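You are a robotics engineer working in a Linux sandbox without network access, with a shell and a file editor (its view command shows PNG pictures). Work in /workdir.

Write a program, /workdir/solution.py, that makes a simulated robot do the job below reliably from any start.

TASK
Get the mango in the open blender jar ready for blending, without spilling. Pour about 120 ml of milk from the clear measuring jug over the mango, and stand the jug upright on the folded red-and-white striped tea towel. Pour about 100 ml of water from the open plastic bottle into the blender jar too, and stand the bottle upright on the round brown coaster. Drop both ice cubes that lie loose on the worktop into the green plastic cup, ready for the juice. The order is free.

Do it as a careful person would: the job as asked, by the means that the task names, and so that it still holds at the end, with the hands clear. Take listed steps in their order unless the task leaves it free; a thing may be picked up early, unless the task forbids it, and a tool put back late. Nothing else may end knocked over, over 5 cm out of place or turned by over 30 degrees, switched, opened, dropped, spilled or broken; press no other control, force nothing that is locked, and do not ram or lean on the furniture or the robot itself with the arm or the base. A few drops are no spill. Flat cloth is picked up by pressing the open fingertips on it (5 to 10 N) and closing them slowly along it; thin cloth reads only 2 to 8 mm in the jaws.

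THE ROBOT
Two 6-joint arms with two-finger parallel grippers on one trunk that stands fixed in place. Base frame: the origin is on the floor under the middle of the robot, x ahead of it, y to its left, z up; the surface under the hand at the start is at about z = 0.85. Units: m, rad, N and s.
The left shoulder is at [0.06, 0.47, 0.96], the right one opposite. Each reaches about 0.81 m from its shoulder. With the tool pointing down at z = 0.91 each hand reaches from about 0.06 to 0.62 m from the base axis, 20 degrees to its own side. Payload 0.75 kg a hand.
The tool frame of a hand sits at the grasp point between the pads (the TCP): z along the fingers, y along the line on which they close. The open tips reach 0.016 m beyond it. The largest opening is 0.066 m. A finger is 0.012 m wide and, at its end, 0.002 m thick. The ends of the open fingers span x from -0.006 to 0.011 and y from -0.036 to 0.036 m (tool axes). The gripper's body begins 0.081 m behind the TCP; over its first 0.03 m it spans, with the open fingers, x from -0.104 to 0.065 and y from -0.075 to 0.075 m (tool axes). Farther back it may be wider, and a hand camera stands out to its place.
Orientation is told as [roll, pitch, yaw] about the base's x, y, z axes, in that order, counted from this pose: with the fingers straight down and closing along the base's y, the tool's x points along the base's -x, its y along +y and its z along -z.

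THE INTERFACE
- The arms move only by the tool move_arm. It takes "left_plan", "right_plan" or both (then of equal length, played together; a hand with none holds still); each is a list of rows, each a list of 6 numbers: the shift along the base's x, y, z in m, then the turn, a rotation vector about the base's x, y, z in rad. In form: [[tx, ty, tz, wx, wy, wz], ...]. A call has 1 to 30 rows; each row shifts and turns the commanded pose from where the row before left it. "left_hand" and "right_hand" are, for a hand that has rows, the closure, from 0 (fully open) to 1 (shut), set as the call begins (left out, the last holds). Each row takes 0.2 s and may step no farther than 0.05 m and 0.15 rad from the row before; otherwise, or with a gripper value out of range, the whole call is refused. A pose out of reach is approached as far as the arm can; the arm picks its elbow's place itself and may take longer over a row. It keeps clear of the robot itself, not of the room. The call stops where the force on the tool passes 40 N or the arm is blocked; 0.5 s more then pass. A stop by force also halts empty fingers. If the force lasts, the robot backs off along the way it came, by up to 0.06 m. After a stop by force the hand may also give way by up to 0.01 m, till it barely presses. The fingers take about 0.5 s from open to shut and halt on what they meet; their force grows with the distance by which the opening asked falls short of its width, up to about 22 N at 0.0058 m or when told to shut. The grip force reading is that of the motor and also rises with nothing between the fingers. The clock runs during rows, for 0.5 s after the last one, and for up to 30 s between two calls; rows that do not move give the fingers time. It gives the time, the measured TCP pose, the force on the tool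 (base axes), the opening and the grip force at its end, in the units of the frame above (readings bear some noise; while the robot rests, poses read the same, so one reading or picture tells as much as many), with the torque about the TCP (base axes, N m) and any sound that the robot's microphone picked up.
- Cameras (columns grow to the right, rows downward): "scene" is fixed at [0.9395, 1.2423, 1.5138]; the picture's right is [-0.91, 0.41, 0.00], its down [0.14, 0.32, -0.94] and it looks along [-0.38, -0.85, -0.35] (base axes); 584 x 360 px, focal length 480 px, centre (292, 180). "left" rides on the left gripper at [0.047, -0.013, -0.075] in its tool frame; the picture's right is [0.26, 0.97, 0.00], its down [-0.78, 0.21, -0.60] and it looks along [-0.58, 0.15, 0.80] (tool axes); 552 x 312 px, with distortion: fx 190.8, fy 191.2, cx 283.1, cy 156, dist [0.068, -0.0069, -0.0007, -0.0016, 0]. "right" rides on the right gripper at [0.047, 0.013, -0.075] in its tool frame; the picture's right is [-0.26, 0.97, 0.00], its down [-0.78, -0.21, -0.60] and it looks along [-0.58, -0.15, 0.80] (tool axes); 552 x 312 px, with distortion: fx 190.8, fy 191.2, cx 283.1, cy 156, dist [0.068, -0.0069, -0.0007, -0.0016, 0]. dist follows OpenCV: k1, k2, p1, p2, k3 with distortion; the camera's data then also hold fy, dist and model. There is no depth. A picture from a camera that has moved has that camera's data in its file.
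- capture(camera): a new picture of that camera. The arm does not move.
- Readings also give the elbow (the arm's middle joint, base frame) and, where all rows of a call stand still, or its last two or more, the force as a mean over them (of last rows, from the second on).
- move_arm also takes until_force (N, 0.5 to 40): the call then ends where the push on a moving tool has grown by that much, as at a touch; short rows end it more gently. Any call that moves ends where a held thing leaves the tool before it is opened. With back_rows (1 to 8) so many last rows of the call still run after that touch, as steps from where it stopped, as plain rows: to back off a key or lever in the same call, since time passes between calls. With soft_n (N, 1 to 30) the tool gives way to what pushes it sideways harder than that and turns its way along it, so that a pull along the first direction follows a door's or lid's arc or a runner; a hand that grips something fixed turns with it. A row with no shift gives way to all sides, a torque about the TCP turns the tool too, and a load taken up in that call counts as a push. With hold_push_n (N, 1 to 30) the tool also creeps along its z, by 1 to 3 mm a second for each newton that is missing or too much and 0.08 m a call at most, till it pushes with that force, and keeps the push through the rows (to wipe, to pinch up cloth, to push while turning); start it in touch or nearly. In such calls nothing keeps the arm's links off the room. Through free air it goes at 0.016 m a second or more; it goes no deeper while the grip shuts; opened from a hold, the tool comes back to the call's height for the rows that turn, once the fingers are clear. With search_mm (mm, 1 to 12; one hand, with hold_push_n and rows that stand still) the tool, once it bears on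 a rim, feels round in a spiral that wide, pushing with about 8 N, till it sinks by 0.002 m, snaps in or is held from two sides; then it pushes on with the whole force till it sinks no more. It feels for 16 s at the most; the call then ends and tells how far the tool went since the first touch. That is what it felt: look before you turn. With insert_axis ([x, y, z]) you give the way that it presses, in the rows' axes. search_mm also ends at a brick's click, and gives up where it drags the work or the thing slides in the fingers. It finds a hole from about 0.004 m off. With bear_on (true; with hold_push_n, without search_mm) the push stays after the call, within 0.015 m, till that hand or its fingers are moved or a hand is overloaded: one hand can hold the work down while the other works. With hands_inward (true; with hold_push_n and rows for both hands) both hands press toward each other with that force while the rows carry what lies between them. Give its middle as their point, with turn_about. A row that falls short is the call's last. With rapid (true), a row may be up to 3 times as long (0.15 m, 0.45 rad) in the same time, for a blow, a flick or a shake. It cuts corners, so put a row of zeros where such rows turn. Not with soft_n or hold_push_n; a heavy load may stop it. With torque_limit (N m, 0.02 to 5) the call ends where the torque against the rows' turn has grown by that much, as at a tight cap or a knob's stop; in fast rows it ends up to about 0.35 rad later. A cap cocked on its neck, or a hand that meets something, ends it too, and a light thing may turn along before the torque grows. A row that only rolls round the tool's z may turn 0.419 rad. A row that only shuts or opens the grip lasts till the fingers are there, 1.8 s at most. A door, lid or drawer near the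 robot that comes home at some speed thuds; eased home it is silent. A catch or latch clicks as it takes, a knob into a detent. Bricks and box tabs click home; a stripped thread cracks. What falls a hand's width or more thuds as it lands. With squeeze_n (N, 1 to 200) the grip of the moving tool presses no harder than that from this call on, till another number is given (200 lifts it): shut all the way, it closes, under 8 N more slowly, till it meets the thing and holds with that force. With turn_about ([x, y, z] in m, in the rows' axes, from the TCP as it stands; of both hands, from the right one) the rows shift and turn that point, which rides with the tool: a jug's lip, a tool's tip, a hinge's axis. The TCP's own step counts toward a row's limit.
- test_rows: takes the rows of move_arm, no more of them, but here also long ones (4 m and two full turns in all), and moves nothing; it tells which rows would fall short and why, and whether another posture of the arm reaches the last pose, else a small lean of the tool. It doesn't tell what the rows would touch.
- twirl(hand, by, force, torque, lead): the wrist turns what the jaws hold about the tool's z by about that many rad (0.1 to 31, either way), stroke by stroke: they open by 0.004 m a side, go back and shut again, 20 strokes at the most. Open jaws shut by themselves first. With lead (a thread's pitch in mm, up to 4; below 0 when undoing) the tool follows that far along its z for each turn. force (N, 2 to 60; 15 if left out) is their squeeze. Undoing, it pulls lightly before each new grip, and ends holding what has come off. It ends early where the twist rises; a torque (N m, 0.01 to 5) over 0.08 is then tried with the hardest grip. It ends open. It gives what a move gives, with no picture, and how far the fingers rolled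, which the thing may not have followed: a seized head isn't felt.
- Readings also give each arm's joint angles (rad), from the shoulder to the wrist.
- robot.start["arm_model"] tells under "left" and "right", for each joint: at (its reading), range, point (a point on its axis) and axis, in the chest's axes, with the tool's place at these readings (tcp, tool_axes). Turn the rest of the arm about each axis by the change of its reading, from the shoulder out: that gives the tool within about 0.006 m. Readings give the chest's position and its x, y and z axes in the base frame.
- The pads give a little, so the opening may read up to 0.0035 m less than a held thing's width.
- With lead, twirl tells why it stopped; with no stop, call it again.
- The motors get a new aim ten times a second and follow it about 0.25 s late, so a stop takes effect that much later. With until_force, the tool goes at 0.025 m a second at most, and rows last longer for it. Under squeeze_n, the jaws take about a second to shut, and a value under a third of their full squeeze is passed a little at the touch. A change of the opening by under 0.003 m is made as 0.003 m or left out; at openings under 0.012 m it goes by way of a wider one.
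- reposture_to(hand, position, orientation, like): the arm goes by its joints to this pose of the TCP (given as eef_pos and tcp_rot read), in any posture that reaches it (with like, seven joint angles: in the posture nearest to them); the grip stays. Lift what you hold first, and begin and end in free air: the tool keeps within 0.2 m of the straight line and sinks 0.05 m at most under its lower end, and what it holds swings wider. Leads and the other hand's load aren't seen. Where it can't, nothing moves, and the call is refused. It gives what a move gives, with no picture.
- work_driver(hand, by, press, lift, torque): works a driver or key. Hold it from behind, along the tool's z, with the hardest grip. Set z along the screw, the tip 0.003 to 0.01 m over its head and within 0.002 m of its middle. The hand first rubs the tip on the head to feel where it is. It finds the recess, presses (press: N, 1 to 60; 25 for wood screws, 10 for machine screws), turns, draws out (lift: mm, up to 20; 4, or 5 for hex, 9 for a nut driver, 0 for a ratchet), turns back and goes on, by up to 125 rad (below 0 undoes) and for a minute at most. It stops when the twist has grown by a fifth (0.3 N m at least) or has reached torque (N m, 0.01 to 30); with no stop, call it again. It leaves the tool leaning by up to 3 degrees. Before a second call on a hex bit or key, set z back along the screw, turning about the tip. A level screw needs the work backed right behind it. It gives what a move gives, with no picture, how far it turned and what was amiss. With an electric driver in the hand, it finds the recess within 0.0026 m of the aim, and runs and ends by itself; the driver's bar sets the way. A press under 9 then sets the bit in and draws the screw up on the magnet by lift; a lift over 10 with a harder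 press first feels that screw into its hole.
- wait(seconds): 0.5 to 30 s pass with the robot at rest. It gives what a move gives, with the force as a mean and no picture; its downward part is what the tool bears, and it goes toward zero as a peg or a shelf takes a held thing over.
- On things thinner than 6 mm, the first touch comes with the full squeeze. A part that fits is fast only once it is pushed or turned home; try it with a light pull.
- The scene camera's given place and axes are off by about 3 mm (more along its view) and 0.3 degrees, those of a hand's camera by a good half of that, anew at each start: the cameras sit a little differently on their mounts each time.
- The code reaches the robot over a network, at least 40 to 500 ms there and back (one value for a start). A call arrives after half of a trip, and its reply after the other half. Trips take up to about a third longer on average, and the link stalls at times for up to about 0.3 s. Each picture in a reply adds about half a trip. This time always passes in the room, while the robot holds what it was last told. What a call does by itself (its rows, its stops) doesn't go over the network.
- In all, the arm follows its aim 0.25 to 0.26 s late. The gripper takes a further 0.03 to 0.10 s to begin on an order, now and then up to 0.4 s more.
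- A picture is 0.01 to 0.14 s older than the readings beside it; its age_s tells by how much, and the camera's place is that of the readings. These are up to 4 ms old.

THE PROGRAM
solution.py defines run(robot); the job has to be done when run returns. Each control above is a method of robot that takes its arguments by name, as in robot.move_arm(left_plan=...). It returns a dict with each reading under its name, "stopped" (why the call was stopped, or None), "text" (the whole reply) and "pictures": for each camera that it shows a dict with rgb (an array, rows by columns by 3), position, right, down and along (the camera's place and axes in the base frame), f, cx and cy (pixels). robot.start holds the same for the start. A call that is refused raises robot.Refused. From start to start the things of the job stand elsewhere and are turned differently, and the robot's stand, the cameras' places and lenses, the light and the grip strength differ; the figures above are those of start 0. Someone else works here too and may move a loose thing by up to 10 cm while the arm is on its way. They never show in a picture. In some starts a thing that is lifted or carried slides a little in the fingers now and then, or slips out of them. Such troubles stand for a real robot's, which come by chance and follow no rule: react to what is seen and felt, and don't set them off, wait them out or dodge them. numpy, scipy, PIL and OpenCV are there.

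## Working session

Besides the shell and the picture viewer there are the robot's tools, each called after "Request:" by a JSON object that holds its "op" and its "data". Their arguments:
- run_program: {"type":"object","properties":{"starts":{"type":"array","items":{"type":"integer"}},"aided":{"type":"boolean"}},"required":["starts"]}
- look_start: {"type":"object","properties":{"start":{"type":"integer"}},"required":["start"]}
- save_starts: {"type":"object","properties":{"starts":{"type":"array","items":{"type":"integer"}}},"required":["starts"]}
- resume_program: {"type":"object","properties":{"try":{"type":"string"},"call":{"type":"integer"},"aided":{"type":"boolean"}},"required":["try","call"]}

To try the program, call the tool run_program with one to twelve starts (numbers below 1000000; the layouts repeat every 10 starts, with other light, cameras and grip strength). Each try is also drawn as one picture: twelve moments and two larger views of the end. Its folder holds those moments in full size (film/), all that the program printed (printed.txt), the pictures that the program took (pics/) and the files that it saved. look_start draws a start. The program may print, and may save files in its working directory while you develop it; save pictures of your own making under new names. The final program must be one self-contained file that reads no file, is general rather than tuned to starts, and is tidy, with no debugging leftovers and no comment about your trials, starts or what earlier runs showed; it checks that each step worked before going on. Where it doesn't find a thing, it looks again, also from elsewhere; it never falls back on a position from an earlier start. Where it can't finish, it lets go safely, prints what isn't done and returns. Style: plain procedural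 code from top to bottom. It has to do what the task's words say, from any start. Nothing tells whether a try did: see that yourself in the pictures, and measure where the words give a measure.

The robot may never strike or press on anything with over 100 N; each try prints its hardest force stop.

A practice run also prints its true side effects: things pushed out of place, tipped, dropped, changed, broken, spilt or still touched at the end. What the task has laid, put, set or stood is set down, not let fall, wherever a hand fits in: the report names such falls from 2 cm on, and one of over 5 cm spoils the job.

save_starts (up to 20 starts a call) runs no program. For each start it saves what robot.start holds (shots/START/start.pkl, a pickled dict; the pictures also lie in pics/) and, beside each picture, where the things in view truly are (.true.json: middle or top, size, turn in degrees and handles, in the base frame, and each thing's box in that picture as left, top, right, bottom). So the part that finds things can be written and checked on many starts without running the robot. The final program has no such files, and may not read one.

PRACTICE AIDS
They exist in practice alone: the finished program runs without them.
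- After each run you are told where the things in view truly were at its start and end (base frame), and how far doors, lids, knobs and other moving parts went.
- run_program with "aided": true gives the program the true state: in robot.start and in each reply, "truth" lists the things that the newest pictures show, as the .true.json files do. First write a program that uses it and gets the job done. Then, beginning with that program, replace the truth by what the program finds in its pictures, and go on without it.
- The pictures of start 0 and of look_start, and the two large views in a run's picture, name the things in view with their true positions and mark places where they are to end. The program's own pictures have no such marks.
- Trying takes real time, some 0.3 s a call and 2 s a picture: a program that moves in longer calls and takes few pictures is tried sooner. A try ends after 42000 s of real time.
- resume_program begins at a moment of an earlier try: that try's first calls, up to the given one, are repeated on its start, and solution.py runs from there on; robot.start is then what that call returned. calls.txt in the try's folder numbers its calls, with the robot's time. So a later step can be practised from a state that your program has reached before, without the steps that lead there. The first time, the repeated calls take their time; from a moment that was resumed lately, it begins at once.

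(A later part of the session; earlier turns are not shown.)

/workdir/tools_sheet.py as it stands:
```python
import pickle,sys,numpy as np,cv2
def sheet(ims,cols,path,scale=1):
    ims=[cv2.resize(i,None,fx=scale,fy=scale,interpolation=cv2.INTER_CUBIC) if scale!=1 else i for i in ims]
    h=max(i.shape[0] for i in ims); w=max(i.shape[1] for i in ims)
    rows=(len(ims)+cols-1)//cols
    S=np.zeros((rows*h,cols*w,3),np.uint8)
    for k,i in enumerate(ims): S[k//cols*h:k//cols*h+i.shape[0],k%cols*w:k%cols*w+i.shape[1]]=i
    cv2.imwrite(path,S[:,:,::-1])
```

View /workdir/tmp/a.png

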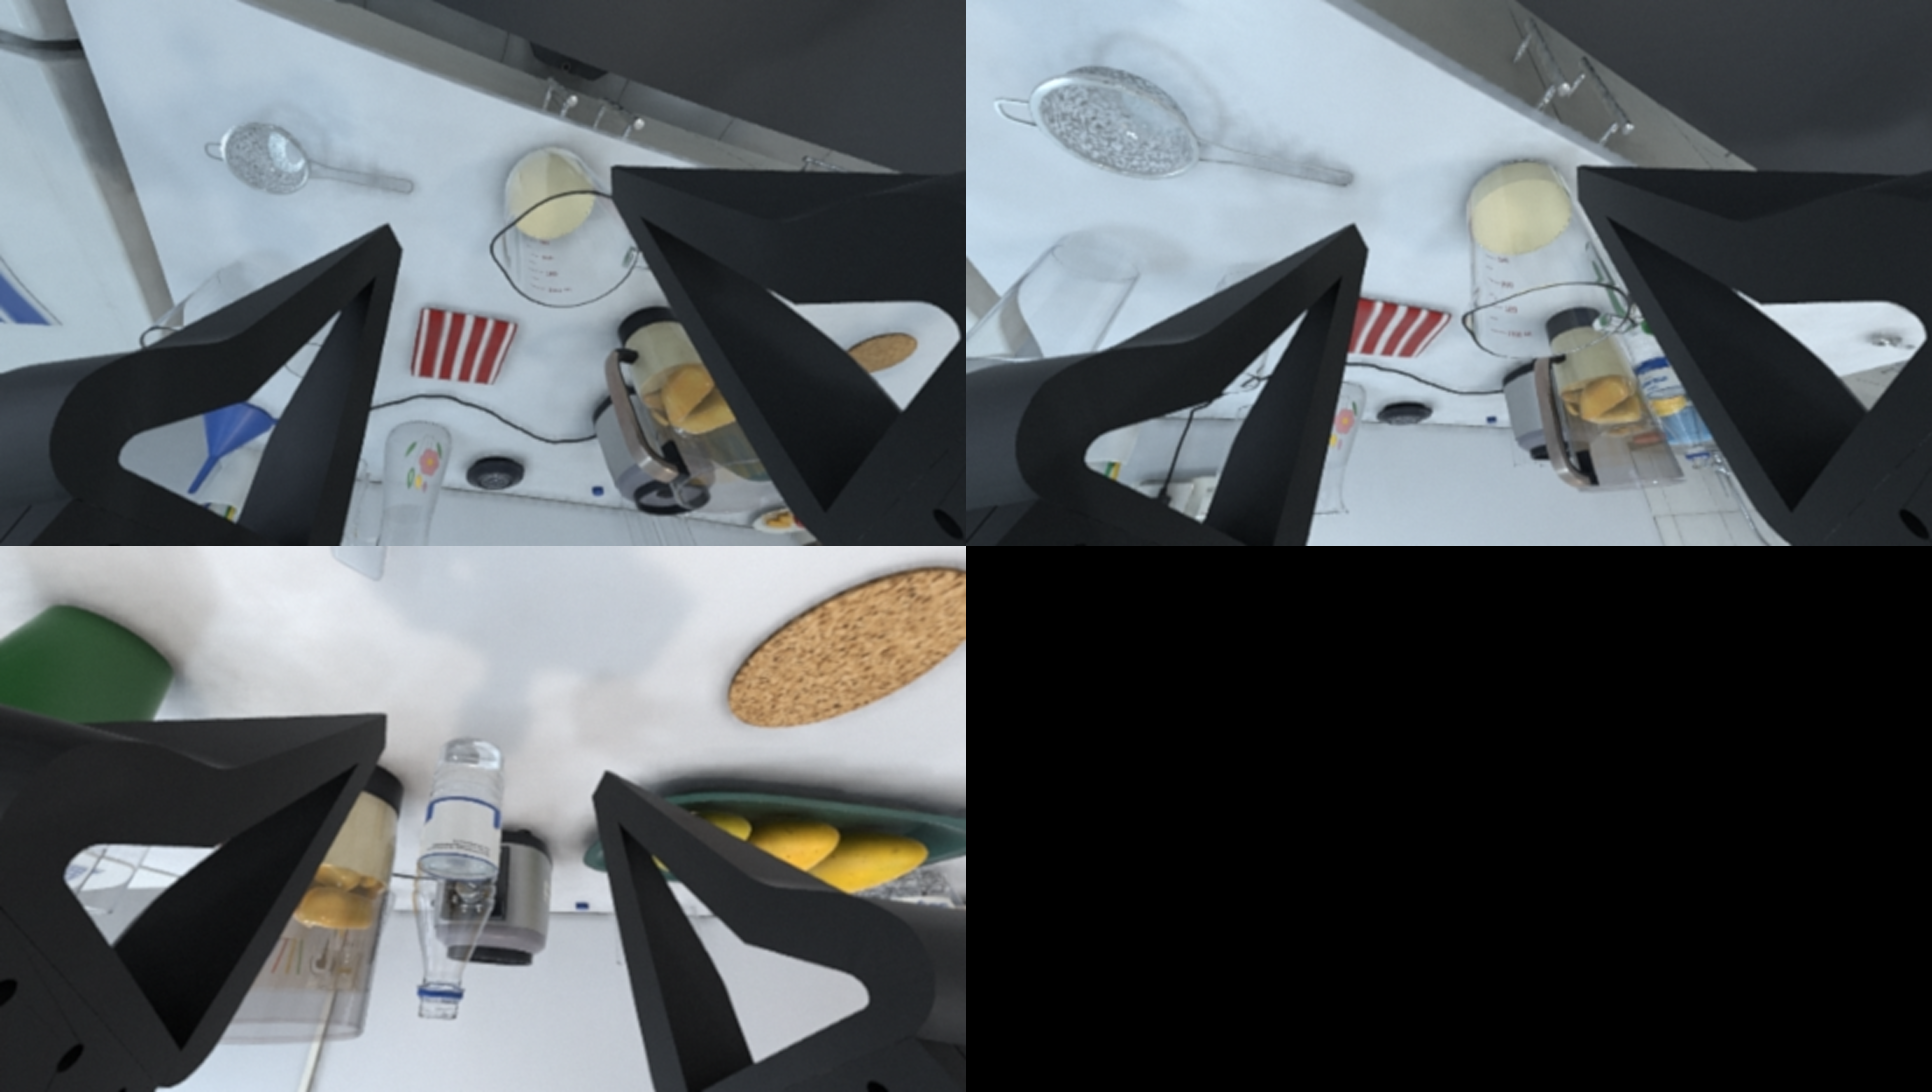

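```bash
cd /workdir; mkdir -p dev; mv tools_sheet.py dev/; cat > dev/cam.py <<'E'
import json,cv2,numpy as np,pickle
from scipy.spatial.transform import Rotation as Rot
from tools_sheet import sheet
def load(path):
    p=json.load(open(path+'.json'))
    for k in('position','right','down','along','dist'):
        if k in p: p[k]=np.array(p[k],float)
    p['rgb']=cv2.imread(path+'.png')[:,:,::-1].copy()
    return p
def axes(p):
    return Rot.from_matrix(np.array([p['right'],p['down'],p['along']]).T).as_matrix()
def proj(p,X,R=None,t=None):
    R=axes(p) if R is None else R; t=p['position'] if t is None else t
    c=(np.asarray(X,float)-t)@R
    x=c[...,0]/c[...,2];y=c[...,1]/c[...,2]
    if 'dist' in p:
        k1,k2,p1,p2,k3=p['dist'];r2=x*x+y*y;s=1+k1*r2+k2*r2*r2+k3*r2**3
        x,y=x*s+2*p1*x*y+p2*(r2+2*x*x),y*s+p1*(r2+2*y*y)+2*p2*x*y
    return np.stack([p['f']*x+p['cx'],p.get('fy',p['f'])*y+p['cy']],-1)
E
cd dev; python3 -c "
from cam import *
for s in range(20):
  for c in ['left','right','scene']:
    p=load(f'../shots/{s}/pics/000_{c}')
    T=json.load(open(f'../shots/{s}/pics/000_{c}.true.json'))['things']
    o=[]
    for t in T:
        if 'box' in t and t['name'] in('coaster','mango','drinking glass','plastic cup','tea strainer') and (c!='scene' or t['name'] in('coaster','plastic cup')):
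            b=t['box'];u=proj(p,t['centre'])
            if min(b)>1 and b[2]<550: o.append((t['name'][:5],np.round(u).astype(int).tolist(),np.round([(b[0]+b[2])/2-u[0],(b[1]+b[3])/2-u[1]]).astype(int).tolist()))
    if s<12: print(s,c,p['f'],p['cx'],p['cy'],*o)
"
```

```text
0 left 190.8 283.1 156.0 ('coast', [277, 115], [-5, -3]) ('mango', [243, 185], [-1, 2])
0 right 190.8 283.1 156.0 ('tea s', [330, 70], [-4, 4]) ('drink', [299, 178], [-8, 0]) ('drink', [358, 163], [-7, 3])
0 scene 479.8 292.0 180.0 ('coast', [365, 317], [1, 0]) ('plast', [320, 213], [2, -1])
1 left 190.8 283.1 156.0 ('coast', [213, 62], [-27, -19]) ('mango', [222, 183], [-12, -6]) ('mango', [251, 197], [-10, -9])
1 right 190.8 283.1 156.0 ('tea s', [302, 79], [-5, -1]) ('drink', [334, 169], [5, -2]) ('drink', [278, 183], [3, 1])
1 scene 494.5 292.0 180.0 ('coast', [245, 306], [0, 0]) ('plast', [300, 236], [0, -1])
2 left 190.8 283.1 156.0 ('coast', [215, 50], [-1, -10]) ('mango', [201, 179], [4, -4])
2 right 190.8 283.1 156.0 ('tea s', [273, 86], [10, 3]) ('drink', [310, 172], [10, 5]) ('drink', [256, 186], [3, 3])
2 scene 390.6 292.0 180.0 ('coast', [387, 323], [-1, 2]) ('plast', [261, 234], [-1, 1])
3 left 190.8 283.1 156.0 ('coast', [210, 88], [7, 1]) ('mango', [223, 182], [4, 5]) ('mango', [252, 196], [3, 6])
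3 right 190.8 283.1 156.0 ('tea s', [302, 78], [-4, 7]) ('drink', [334, 168], [3, 5]) ('drink', [278, 182], [-1, 7])
3 scene 494.5 292.0 180.0 ('coast', [318, 309], [-2, 1]) ('plast', [331, 221], [-2, 0])
4 left 190.8 283.1 156.0 ('coast', [211, 75], [4, -1])
4 right 190.8 283.1 156.0 ('tea s', [281, 111], [7, -4]) ('drink', [314, 188], [11, -3]) ('drink', [263, 200], [6, -3])
4 scene 375.8 292.0 180.0 ('coast', [354, 319], [-2, -2]) ('plast', [280, 219], [-3, -3])
5 left 190.8 283.1 156.0 ('coast', [176, 68], [6, 3]) ('mango', [201, 178], [10, 7]) ('mango', [232, 192], [9, 6])
5 right 190.8 283.1 156.0 ('tea s', [275, 86], [-6, 4]) ('drink', [312, 173], [-5, 4]) ('drink', [258, 187], [-11, 3])
5 scene 386.4 292.0 180.0 ('coast', [333, 315], [2, 3]) ('plast', [308, 209], [1, 2])
6 left 190.8 283.1 156.0 ('coast', [193, 116], [10, -6])
6 right 190.8 283.1 156.0 ('tea s', [306, 105], [0, 1]) ('drink', [336, 184], [0, 2]) ('drink', [283, 197], [-3, 0])
6 scene 400.8 292.0 180.0 ('coast', [339, 321], [1, 0]) ('plast', [306, 226], [1, -2])
7 left 190.8 283.1 156.0 ('coast', [236, 100], [-6, -1])
7 right 190.8 283.1 156.0 ('tea s', [307, 105], [-6, 3]) ('drink', [337, 185], [-1, 3]) ('drink', [283, 197], [-4, 4])
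7 scene 387.4 292.0 180.0 ('coast', [163, 309], [4, -1]) ('plast', [287, 216], [0, -2])
8 left 190.8 283.1 156.0 ('coast', [206, 91], [14, 7])
8 right 190.8 283.1 156.0 ('tea s', [249, 93], [-7, 6]) ('drink', [289, 177], [-4, 7]) ('drink', [238, 190], [-8, 7])
8 scene 494.5 292.0 180.0 ('coast', [275, 304], [-1, -1]) ('plast', [280, 221], [-1, -1])
9 left 190.8 283.1 156.0 ('coast', [225, 100], [-5, -11]) ('mango', [222, 182], [-2, -7]) ('mango', [251, 196], [-2, -7])
9 right 190.8 283.1 156.0 ('tea s', [301, 79], [9, 5]) ('drink', [333, 168], [3, 7]) ('drink', [277, 183], [-4, 2])
9 scene 406.3 292.0 180.0 ('coast', [157, 305], [4, 0]) ('plast', [293, 241], [2, -1])
10 left 190.8 283.1 156.0 ('coast', [277, 116], [-5, -5]) ('mango', [242, 185], [-2, 0])
10 right 190.8 283.1 156.0 ('tea s', [330, 69], [-7, 5]) ('drink', [299, 178], [-10, 0]) ('drink', [358, 163], [-9, 2])
10 scene 473.2 292.0 180.0 ('coast', [226, 310], [-1, 2]) ('plast', [290, 220], [-1, 2])
11 left 190.8 283.1 156.0 ('coast', [213, 62], [-29, -19]) ('mango', [222, 182], [-12, -6]) ('mango', [251, 197], [-10, -9])
11 right 190.8 283.1 156.0 ('tea s', [302, 79], [-5, 0]) ('drink', [334, 169], [6, -2]) ('drink', [278, 183], [3, 2])
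11 scene 494.5 292.0 180.0 ('coast', [196, 285], [3, 1]) ('plast', [295, 226], [-1, 0])
```

```bash
cd /workdir; cat > dev/kin.py <<'E'
import numpy as np
from scipy.spatial.transform import Rotation as Rot
R0=np.diag([-1.,1,-1])
SIDE={'left':-1,'right':1}
LO=np.array([-3.05,-1.815,0.035,-3.05,-1.83,-3.05]);HI=np.array([3.05,1.22,3.106,3.05,2.199,3.05])
def Rz(a): c,s=np.cos(a),np.sin(a); return np.array([[c,-s,0],[s,c,0],[0,0,1.]])
def Ry(a): c,s=np.cos(a),np.sin(a); return np.array([[c,0,s],[0,1.,0],[-s,0,c]])
def Rx(a): c,s=np.cos(a),np.sin(a); return np.array([[1.,0,0],[0,c,-s],[0,s,c]])
def rpy2R(r): return Rot.from_euler('xyz',r).as_matrix()@R0
def R2rpy(R): return Rot.from_matrix(R@R0).as_euler('xyz')
def shoulder(h): return np.array([0.06,-0.47*SIDE[h],0.96])
def fk(h,q,full=False):
    s=SIDE[h];A=Rz(s*q[0]);S=shoulder(h)
    E=S+A@Ry(q[1])@[0.06,0,0.3];B=A@Ry(q[1]+q[2]);W=E+B[:,2]*0.3
    C=B@Rz(s*q[3]);R=C@Ry(q[4])@Rz(s*q[5]);p=W+0.1997*R[:,2]
    if full: return p,R,[S,S,E,W,W,W],[s*np.array([0,0,1.]),A[:,1],A[:,1],s*B[:,2],C[:,1],s*R[:,2]]
    return p,R
def wrap(a): return (a+np.pi)%(2*np.pi)-np.pi
def ik(h,p,R,near):
    s=SIDE[h];d=p-0.1997*R[:,2]-shoulder(h);L=np.hypot(0.06,0.3);a0=np.arctan2(0.06,0.3)
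    out=[]
    for flip in(0,1):
        q0=np.arctan2(d[1],d[0])+np.pi*flip;r=np.hypot(d[0],d[1])*(1-2*flip);D=np.hypot(r,d[2])
        c=(D*D-L*L-0.09)/(2*L*0.3)
        if abs(c)>1: return None
        b=np.arccos(c);q1=np.arctan2(r,d[2])-np.arctan2(0.3*np.sin(b),L+0.3*np.cos(b))-a0;q2=b+a0
        M=(Rz(q0)@Ry(q1+q2)).T@R
        for sg in(1,-1):
            q4=sg*np.arccos(np.clip(M[2,2],-1,1));q3=np.arctan2(sg*M[1,2],sg*M[0,2]);q5=np.arctan2(sg*M[2,1],-sg*M[2,0])
            out.append(np.array([wrap(s*q0),wrap(q1),q2,s*q3,q4,s*q5]))
    return min(out,key=lambda q:np.abs(q-near).sum())
def ok(q,m=0.05): return q is not None and (q>LO+m).all() and (q<HI-m).all()
def rows(p0,Ra,p1,Rb,v=0.03,w=0.12):
    d=p1-p0; rv=Rot.from_matrix(Rb@Ra.T).as_rotvec()
    n=max(1,int(np.ceil(max(np.linalg.norm(d)/v,np.linalg.norm(rv)/w))))
    return [list(d/n)+list(rv/n)]*n
def pose(r,h): return np.array(r[h+'_eef_pos']),rpy2R(r[h+'_tcp_rot'])
def joints(r,h): return np.delete(np.array(r[h+'_joint angles']),2)
E
cat > dev/probe_cal.py <<'E'
import pickle
def run(robot):
    r=robot.start
    cmd={h:pose(r,h) for h in SIDE}; Q={h:joints(r,h) for h in SIDE}; home=dict(cmd)
    log=[]; rng=np.random.default_rng(1)
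    def go(h,p,R):
        pl=rows(*cmd[h],p,R,0.045,0.14)
        for i in range(0,len(pl),30): r=robot.move_arm(**{h+'_plan':pl[i:i+30]})
        cmd[h]=(p,R); Q[h]=joints(r,h)
        if r['stopped']: print('STOP',r['stopped'])
        r=robot.wait(seconds=0.5)
        c=robot.capture(camera=h)
        log.append(dict(h=h,cmd=(p,R),r={k:v for k,v in r.items() if k!='pictures'},pic=c['pictures'][h],truth=c['truth']))
    for h in SIDE:
        s=SIDE[h];n=0
        while n<28:
            p=np.array([rng.uniform(0.2,0.55),-s*rng.uniform(-0.05,0.5),rng.uniform(1.13,1.22)])
            tgt=np.array([rng.uniform(0.4,0.6),-s*rng.uniform(0.0,0.35),0.85])
            z=tgt-p;z/=np.linalg.norm(z)
            yaw=np.arctan2(p[1]+0.47*s,p[0]-0.06)+rng.uniform(-1,1)*(0.7 if n<18 else 1.8)
            x=-np.array([np.cos(yaw),np.sin(yaw),0]);x-=z*(x@z);x/=np.linalg.norm(x)
            R=np.array([x,np.cross(z,x),z]).T@Ry(0.25)
            if R[2,2]>-0.6 or np.linalg.norm(p-cmd[h][0])>0.2: continue
            q=Q[h];good=True;pp,RR=cmd[h]
            for row in rows(*cmd[h],p,R,0.045,0.14):
                pp=pp+row[:3];RR=Rot.from_rotvec(row[3:]).as_matrix()@RR
                q2=ik(h,pp,RR,q)
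                if not ok(q2,0.1) or abs(q2-q).max()>0.4 or q2[4]<0.3: good=False;break
                q=q2
            if good: go(h,p,R);n+=1
        go(h,*home[h])
    pickle.dump(dict(log=log,start=robot.start),open('cal.pkl','wb'))
E
cat dev/kin.py dev/probe_cal.py > solution.py; cd dev; python3 -c "
from kin import *
q=np.array([0.953, -0.658, 2.206, -0.079, 1.314, 0.26]);p,R=fk('right',q);print(p,R2rpy(R),ik('right',p,R,q))
q=np.array([0.559, -0.552,  2.363, -0.042, 0.853, 0.079]);p,R=fk('left',q);print(p,R2rpy(R),ik('left',p,R,q))"
```

```text
[ 0.1992969  -0.30028505  1.04955253] [-0.00574452 -0.29026551  0.70315718] [ 0.953 -0.658  2.206 -0.079  1.314  0.26 ]
[0.29816962 0.32846125 0.99831105] [ 0.00498659 -0.47897052 -0.50114266] [ 0.559 -0.552  2.363 -0.042  0.853  0.079]
```

Request:
{"op": "run_program", "data": {"starts": [1], "aided": true}}

```text
start 1: the program ran to its end; ended at 224 s after 174 calls; force stops 0; side effects: none; picture: runs/003_start1/film.png
truly, at the start (base frame, m): measuring jug middle [0.281, -0.243, 0.922], turned 84.0 degrees; blender jar middle [0.48, 0.026, 0.966], turned -90.0 degrees; folded tea towel middle [0.629, -0.236, 0.858], turned -174.0 degrees; water bottle middle [0.368, 0.204, 0.956], turned -117.0 degrees; coaster middle [0.353, 0.357, 0.853], turned 163.0 degrees; plastic cup middle [0.26, 0.033, 0.9], turned -3.0 degrees; tea strainer middle [0.35, -0.45, 0.874], turned -90.0 degrees; drinking glass middle [0.54, -0.42, 0.912], turned -50.0 degrees; drinking glass middle [0.55, -0.55, 0.912], turned -30.0 degrees; spoon middle [0.29, 0.75, 0.859], turned -90.0 degrees; mango middle [0.618, 0.398, 0.883], turned -28.0 degrees; mango middle [0.65, 0.477, 0.884], turned -20.0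 degrees
truly, at the end (base frame, m): measuring jug middle [0.281, -0.243, 0.922], turned 84.0 degrees; blender jar middle [0.48, 0.026, 0.966], turned -90.0 degrees; folded tea towel middle [0.629, -0.236, 0.858], turned -174.0 degrees; water bottle middle [0.368, 0.204, 0.956], turned -117.0 degrees; coaster middle [0.353, 0.357, 0.853], turned 163.0 degrees; plastic cup middle [0.26, 0.033, 0.9], turned -3.0 degrees; tea strainer middle [0.35, -0.45, 0.874], turned -90.0 degrees; drinking glass middle [0.54, -0.42, 0.912], turned -50.0 degrees; drinking glass middle [0.55, -0.55, 0.912], turned -30.0 degrees; spoon middle [0.29, 0.75, 0.859], turned -90.0 degrees; mango middle [0.618, 0.398, 0.883], turned -28.0 degrees
truly, parts that move: blender speed dial turns from 0 (shut) to 120 (open) degrees: 0 at the start, 0 to 0 on the way, 0 at the end; pulse button slides from 0 (shut) to 3 (open) mm: -0 at the start, -0 to -0 on the way, -0 at the end; drive coupling turns from 0 (shut) to 360 (open) degrees: -0 at the start, -0 to -0 on the way, -0 at the end
```

```bash
cd /workdir; ls runs/003_start1; cd dev; python3 -c "
from cam import *
D=pickle.load(open('../runs/003_start1/cal.pkl','rb'))
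sheet([l['pic']['rgb'] for l in D['log'][::3]],4,'../tmp/a.png',0.85)
for l in D['log'][::4]:
    from kin import *
    p,R=pose(l['r'],l['h']); print(l['h'],np.round((p-l['cmd'][0])*1000,1),np.round(np.degrees(Rot.from_matrix(R@l['cmd'][1].T).as_rotvec()),1),l['r'][l['h']+'_force'], np.round(R.T@(l['pic']['position']-p),4),np.round(R.T@l['pic']['along'],4))
"
```

```text
cal.pkl
calls.txt
film
film.png
pics
printed.txt
solution.py
left [-1.7  0.3  1.9] [0.4 0.1 0.6] [1.7, 1.3, 7.6] [ 0.0474 -0.012  -0.0754] [-0.5752  0.1535  0.8035]
left [-2.4  0.3 -1.8] [-0.2  0.4  0.1] [-4.2, 6.4, -10.0] [ 0.0475 -0.0121 -0.075 ] [-0.5759  0.1524  0.8032]
left [-1.6 -0.7  2.1] [-0.5  0.2 -0.3] [2.3, -1.6, 7.0] [ 0.0475 -0.0121 -0.0754] [-0.5769  0.152   0.8025]
left [-2.1  0.5 -2.2] [ 0.7  0.5 -0.9] [0.4, 13.4, -9.5] [ 0.0477 -0.0122 -0.0752] [-0.5776  0.1518  0.8021]
left [-3.2 -0.3 -1.7] [ 0.   0.6 -0.5] [-1.0, 11.7, -9.0] [ 0.0476 -0.0122 -0.0753] [-0.5764  0.1529  0.8028]
left [-3.9 -0.4 -1.1] [ 0.2  0.7 -0.5] [-8.3, 3.7, -8.9] [ 0.0474 -0.0122 -0.0754] [-0.5765  0.1512  0.803 ]
left [ 0.3 -7.  -1.6] [ 1.   1.  -0.5] [6.1, -11.7, 7.3] [ 0.0475 -0.012  -0.0754] [-0.5773  0.1507  0.8025]
left [-2.4 -0.7  1.1] [ 0.2 -0.1 -0.7] [-9.6, -0.4, -11.7] [ 0.0474 -0.0122 -0.0751] [-0.5763  0.1529  0.8028]
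right [ 2.3 -0.2 -4.1] [-0.4  0.6  0.1] [11.5, 0.7, 9.7] [ 0.0477  0.0127 -0.0746] [-0.5766 -0.1532  0.8025]
right [-0.9 -1.7 -1.6] [0.3 0.1 0.2] [-9.5, -5.4, -12.8] [ 0.0473  0.013  -0.0746] [-0.5751 -0.1523  0.8037]
right [-0.4  5.1 -4.6] [-0.7  0.5  0.6] [0.9, 12.6, 6.8] [ 0.0479  0.0128 -0.0745] [-0.5767 -0.1517  0.8028]
right [-1.6 -1.1 -3.5] [-0.2 -0.   0.6] [-7.4, -10.6, -12.8] [ 0.0477  0.0131 -0.0745] [-0.5759 -0.1517  0.8033]
right [-0.7 -2.1 -3.4] [0.2 0.6 0.1] [-10.3, -10.4, -10.1] [ 0.0475  0.0132 -0.0746] [-0.576  -0.1524  0.8032]
right [-0.3 -1.4 -3.5] [-0.5 -0.2  0. ] [-7.3, -8.1, -10.4] [ 0.048   0.0129 -0.0745] [-0.5765 -0.1533  0.8026]
right [ 8.6  0.  -6. ] [-0.1  1.3 -0.9] [15.5, -0.2, 8.7] [ 0.0478  0.0132 -0.0744] [-0.5774 -0.1546  0.8017]
```

View /workdir/tmp/a.png

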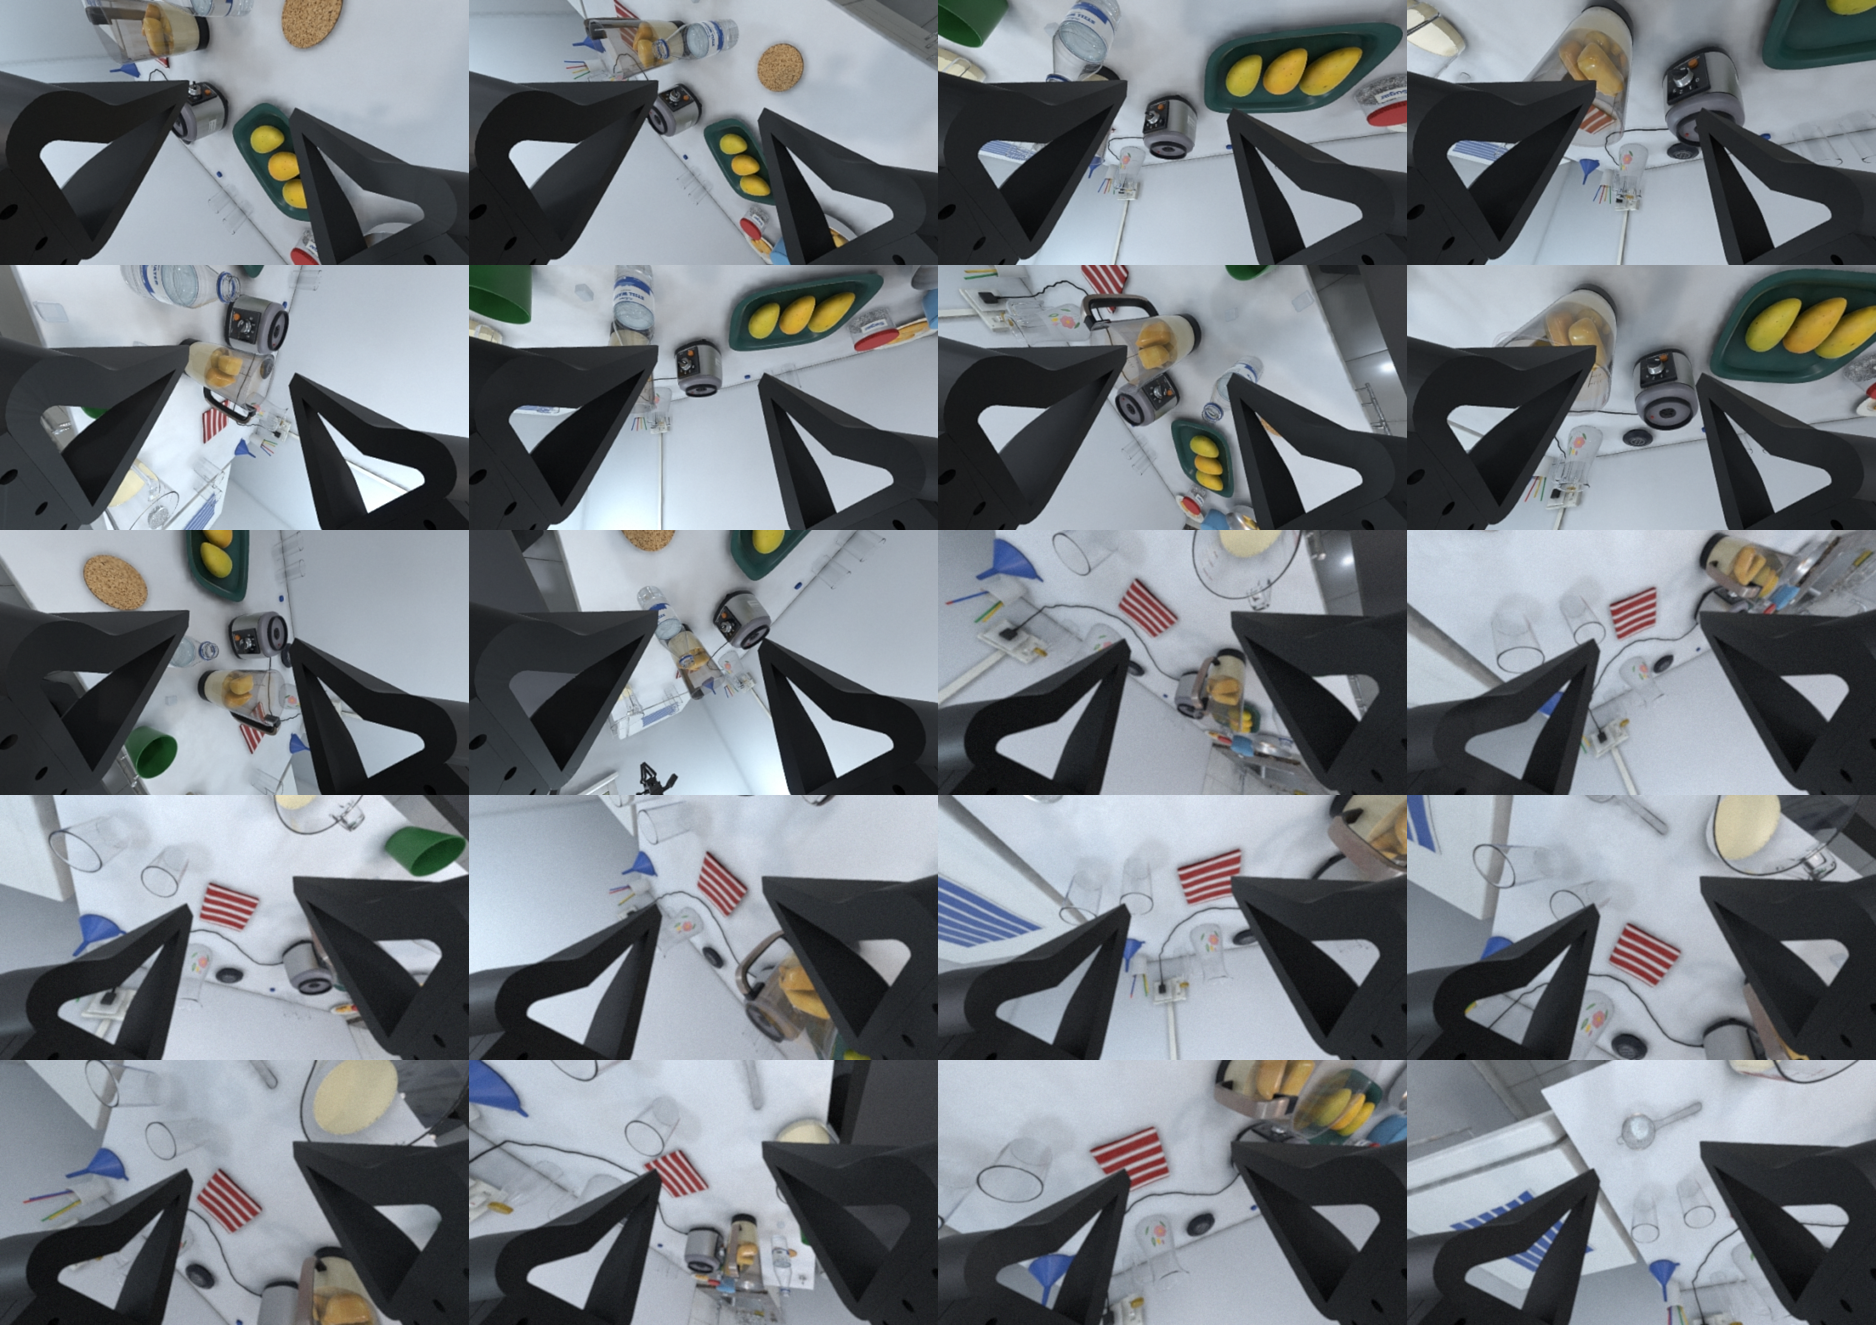

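```bash
cd /workdir/dev; cat > sfm.py <<'E'
from cam import *
from kin import *
import sys
from scipy.optimize import least_squares
from scipy.sparse import lil_matrix
def norm_pts(p,uv):
    K=np.array([[p['f'],0,p['cx']],[0,p.get('fy',p['f']),p['cy']],[0,0,1]])
    return cv2.undistortPointsIter(np.asarray(uv,float).reshape(-1,1,2),K,p.get('dist',np.zeros(5)),None,None,(3,30,1e-9)).reshape(-1,2)
def finger_mask(pics):
    g=np.array([cv2.cvtColor(p['rgb'],cv2.COLOR_RGB2GRAY) for p in pics])
    m=(np.percentile(g,70,axis=0)<100).astype(np.uint8)
    return cv2.dilate(m,np.ones((11,11),np.uint8))
def feats(p,mask):
    g=cv2.cvtColor(p['rgb'],cv2.COLOR_RGB2GRAY)
    s=cv2.SIFT_create(contrastThreshold=0.012,edgeThreshold=8,enable_precise_upscale=True)
    k,d=s.detectAndCompute(g,(1-mask)*255)
    keep=[i for i,a in enumerate(k) if a.size<12]
    uv=np.array([k[i].pt for i in keep]);d=d[keep];d=np.sqrt(d/d.sum(1,keepdims=True))
    return uv,norm_pts(p,uv),d
def match(a,b):
    S=a@b.T;j=S.argmax(1);i=np.arange(len(a));s=np.sort(S,1)
    d1=np.sqrt(np.maximum(2-2*s[:,-1],0));d2=np.sqrt(np.maximum(2-2*s[:,-2],1e-9))
    good=(S.argmax(0)[j]==i)&(d1<0.8*d2)
    return i[good],j[good]
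def epi(Ra,ta,Rb,tb,xa,xb):
    a=np.c_[xa,np.ones(len(xa))]@Ra.T;b=np.c_[xb,np.ones(len(xb))]@Rb.T;t=tb-ta
    na=np.cross(t,b)@Ra;nb=np.cross(t,a)@Rb
    return (np.cross(t,a)*b).sum(1)/np.sqrt((na[:,:2]**2).sum(1)+(nb[:,:2]**2).sum(1)+1e-18)*190
def setup(L):
    h=L[0]['h'];pics=[l['pic'] for l in L];mask=finger_mask(pics)
    F=[feats(p,mask) for p in pics]
    Q=[];M=[]
    for l in L:
        p,R=pose(l['r'],h);M.append((R.T@axes(l['pic']),R.T@(l['pic']['position']-p)))
    Rm=Rot.from_matrix([m[0] for m in M]).mean().as_matrix();tm=np.mean([m[1] for m in M],0)
    for l in L:
        R=axes(l['pic'])@Rm.T;p=l['pic']['position']-R@tm
        Q.append(ik(h,p,R,joints(l['r'],h)))
    pairs=[]
    for a in range(len(L)):
        for b in range(a):
            i,j=match(F[a][2],F[b][2])
            if len(i)>=8: pairs.append((a,b,i,j))
    return h,F,np.array(Q),Rm,tm,pairs
if __name__=='__main__':
  D=pickle.load(open(sys.argv[1],'rb'))
  for h in SIDE:
    L=[l for l in D['log'] if l['h']==h]
    h,F,Q,Rm,tm,pairs=setup(L)
    print(h,len(pairs),sum(len(p[2]) for p in pairs),np.mean([len(f[0]) for f in F]))
    def cams(x,mode):
        C=[]
        for q in Q:
            dq=np.r_[0,x[:5]]
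            if mode>=1:
                p,R,P,A=fk(h,q,True)
                ms=[(0.8,(P[1]+P[2])/2,1),(0.9,(P[2]+P[3])/2,2),(0.9,P[3]+R@[-0.01,0,0.08],5)]
                tau=np.array([sum(np.cross(c-P[k],[0,0,-9.81*m])@A[k] for m,c,n in ms if k<=n) for k in range(6)])
                dq=dq+np.r_[0,x[5:10]]*tau
            p,R=fk(h,q+dq)
            if mode>=2: p=p+R@x[10:13]*0.1;R=R@Rot.from_rotvec(x[13:16]).as_matrix()
            C.append((R@Rm,p+R@tm))
        return C
    def res(x,mode):
        C=cams(x,mode)
        return np.concatenate([epi(*C[a],*C[b],F[a][1][i],F[b][1][j]) for a,b,i,j in pairs])
    x=np.zeros(16)
    for mode in(0,1,2):
        for fs in((5,2,0.7) if mode==0 else (0.7,)):
            x=least_squares(lambda x:np.r_[res(x,mode),x*3],x,loss='cauchy',f_scale=fs,x_scale=0.01).x
        r=abs(res(x,mode));print(mode,np.round(np.degrees(x),2),np.median(r),(r<1).mean(),np.log1p((r/.7)**2).sum())
E
time python3 sfm.py ../runs/003_start1/cal.pkl
```

```text
left 402 11773 393.58620689655174
0 [ 0.35 -0.44 -6.27 -2.41 -0.55  0.    0.    0.    0.    0.    0.    0.
  0.    0.    0.    0.  ] 0.6744826761205052 0.580650641297885 30022.160874598485
1 [ 0.11 -0.9  -6.24 -2.31 -0.44  0.04  0.2   0.23 -0.57 -0.63  0.    0.
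  0.    0.    0.    0.  ] 0.6091428838721018 0.59755372462414 29603.84090572407
2 [-0.05 -0.93 -6.25 -2.42 -0.23  0.04  0.24  0.13 -0.64 -0.32 -0.39 -0.19
 -0.71 -0.03  0.19  0.23] 0.5848320556209174 0.5978934850930094 29500.15759276057
right 405 15261 514.3448275862069
0 [-0.12  0.34  1.72 -1.18  3.23  0.    0.    0.    0.    0.    0.    0.
  0.    0.    0.    0.  ] 0.8735277839871057 0.5274228425398073 47293.79809911092
1 [ 0.34 -0.47  1.72 -0.97  3.17 -0.02  0.1   0.22  0.24  2.41  0.    0.
  0.    0.    0.    0.  ] 0.8592237486252383 0.5288644256601795 47124.339529042656
2 [-0.16  0.15  1.74 -0.82  1.63  0.01  0.04 -0.01 -0.07  0.43 -0.71  0.24
 -1.49  0.04 -0.14  1.63] 0.8187249752532684 0.5356136557237402 46793.41136136615
real	0m55.986s
user	1m0.302s
sys	0m0.776s
```

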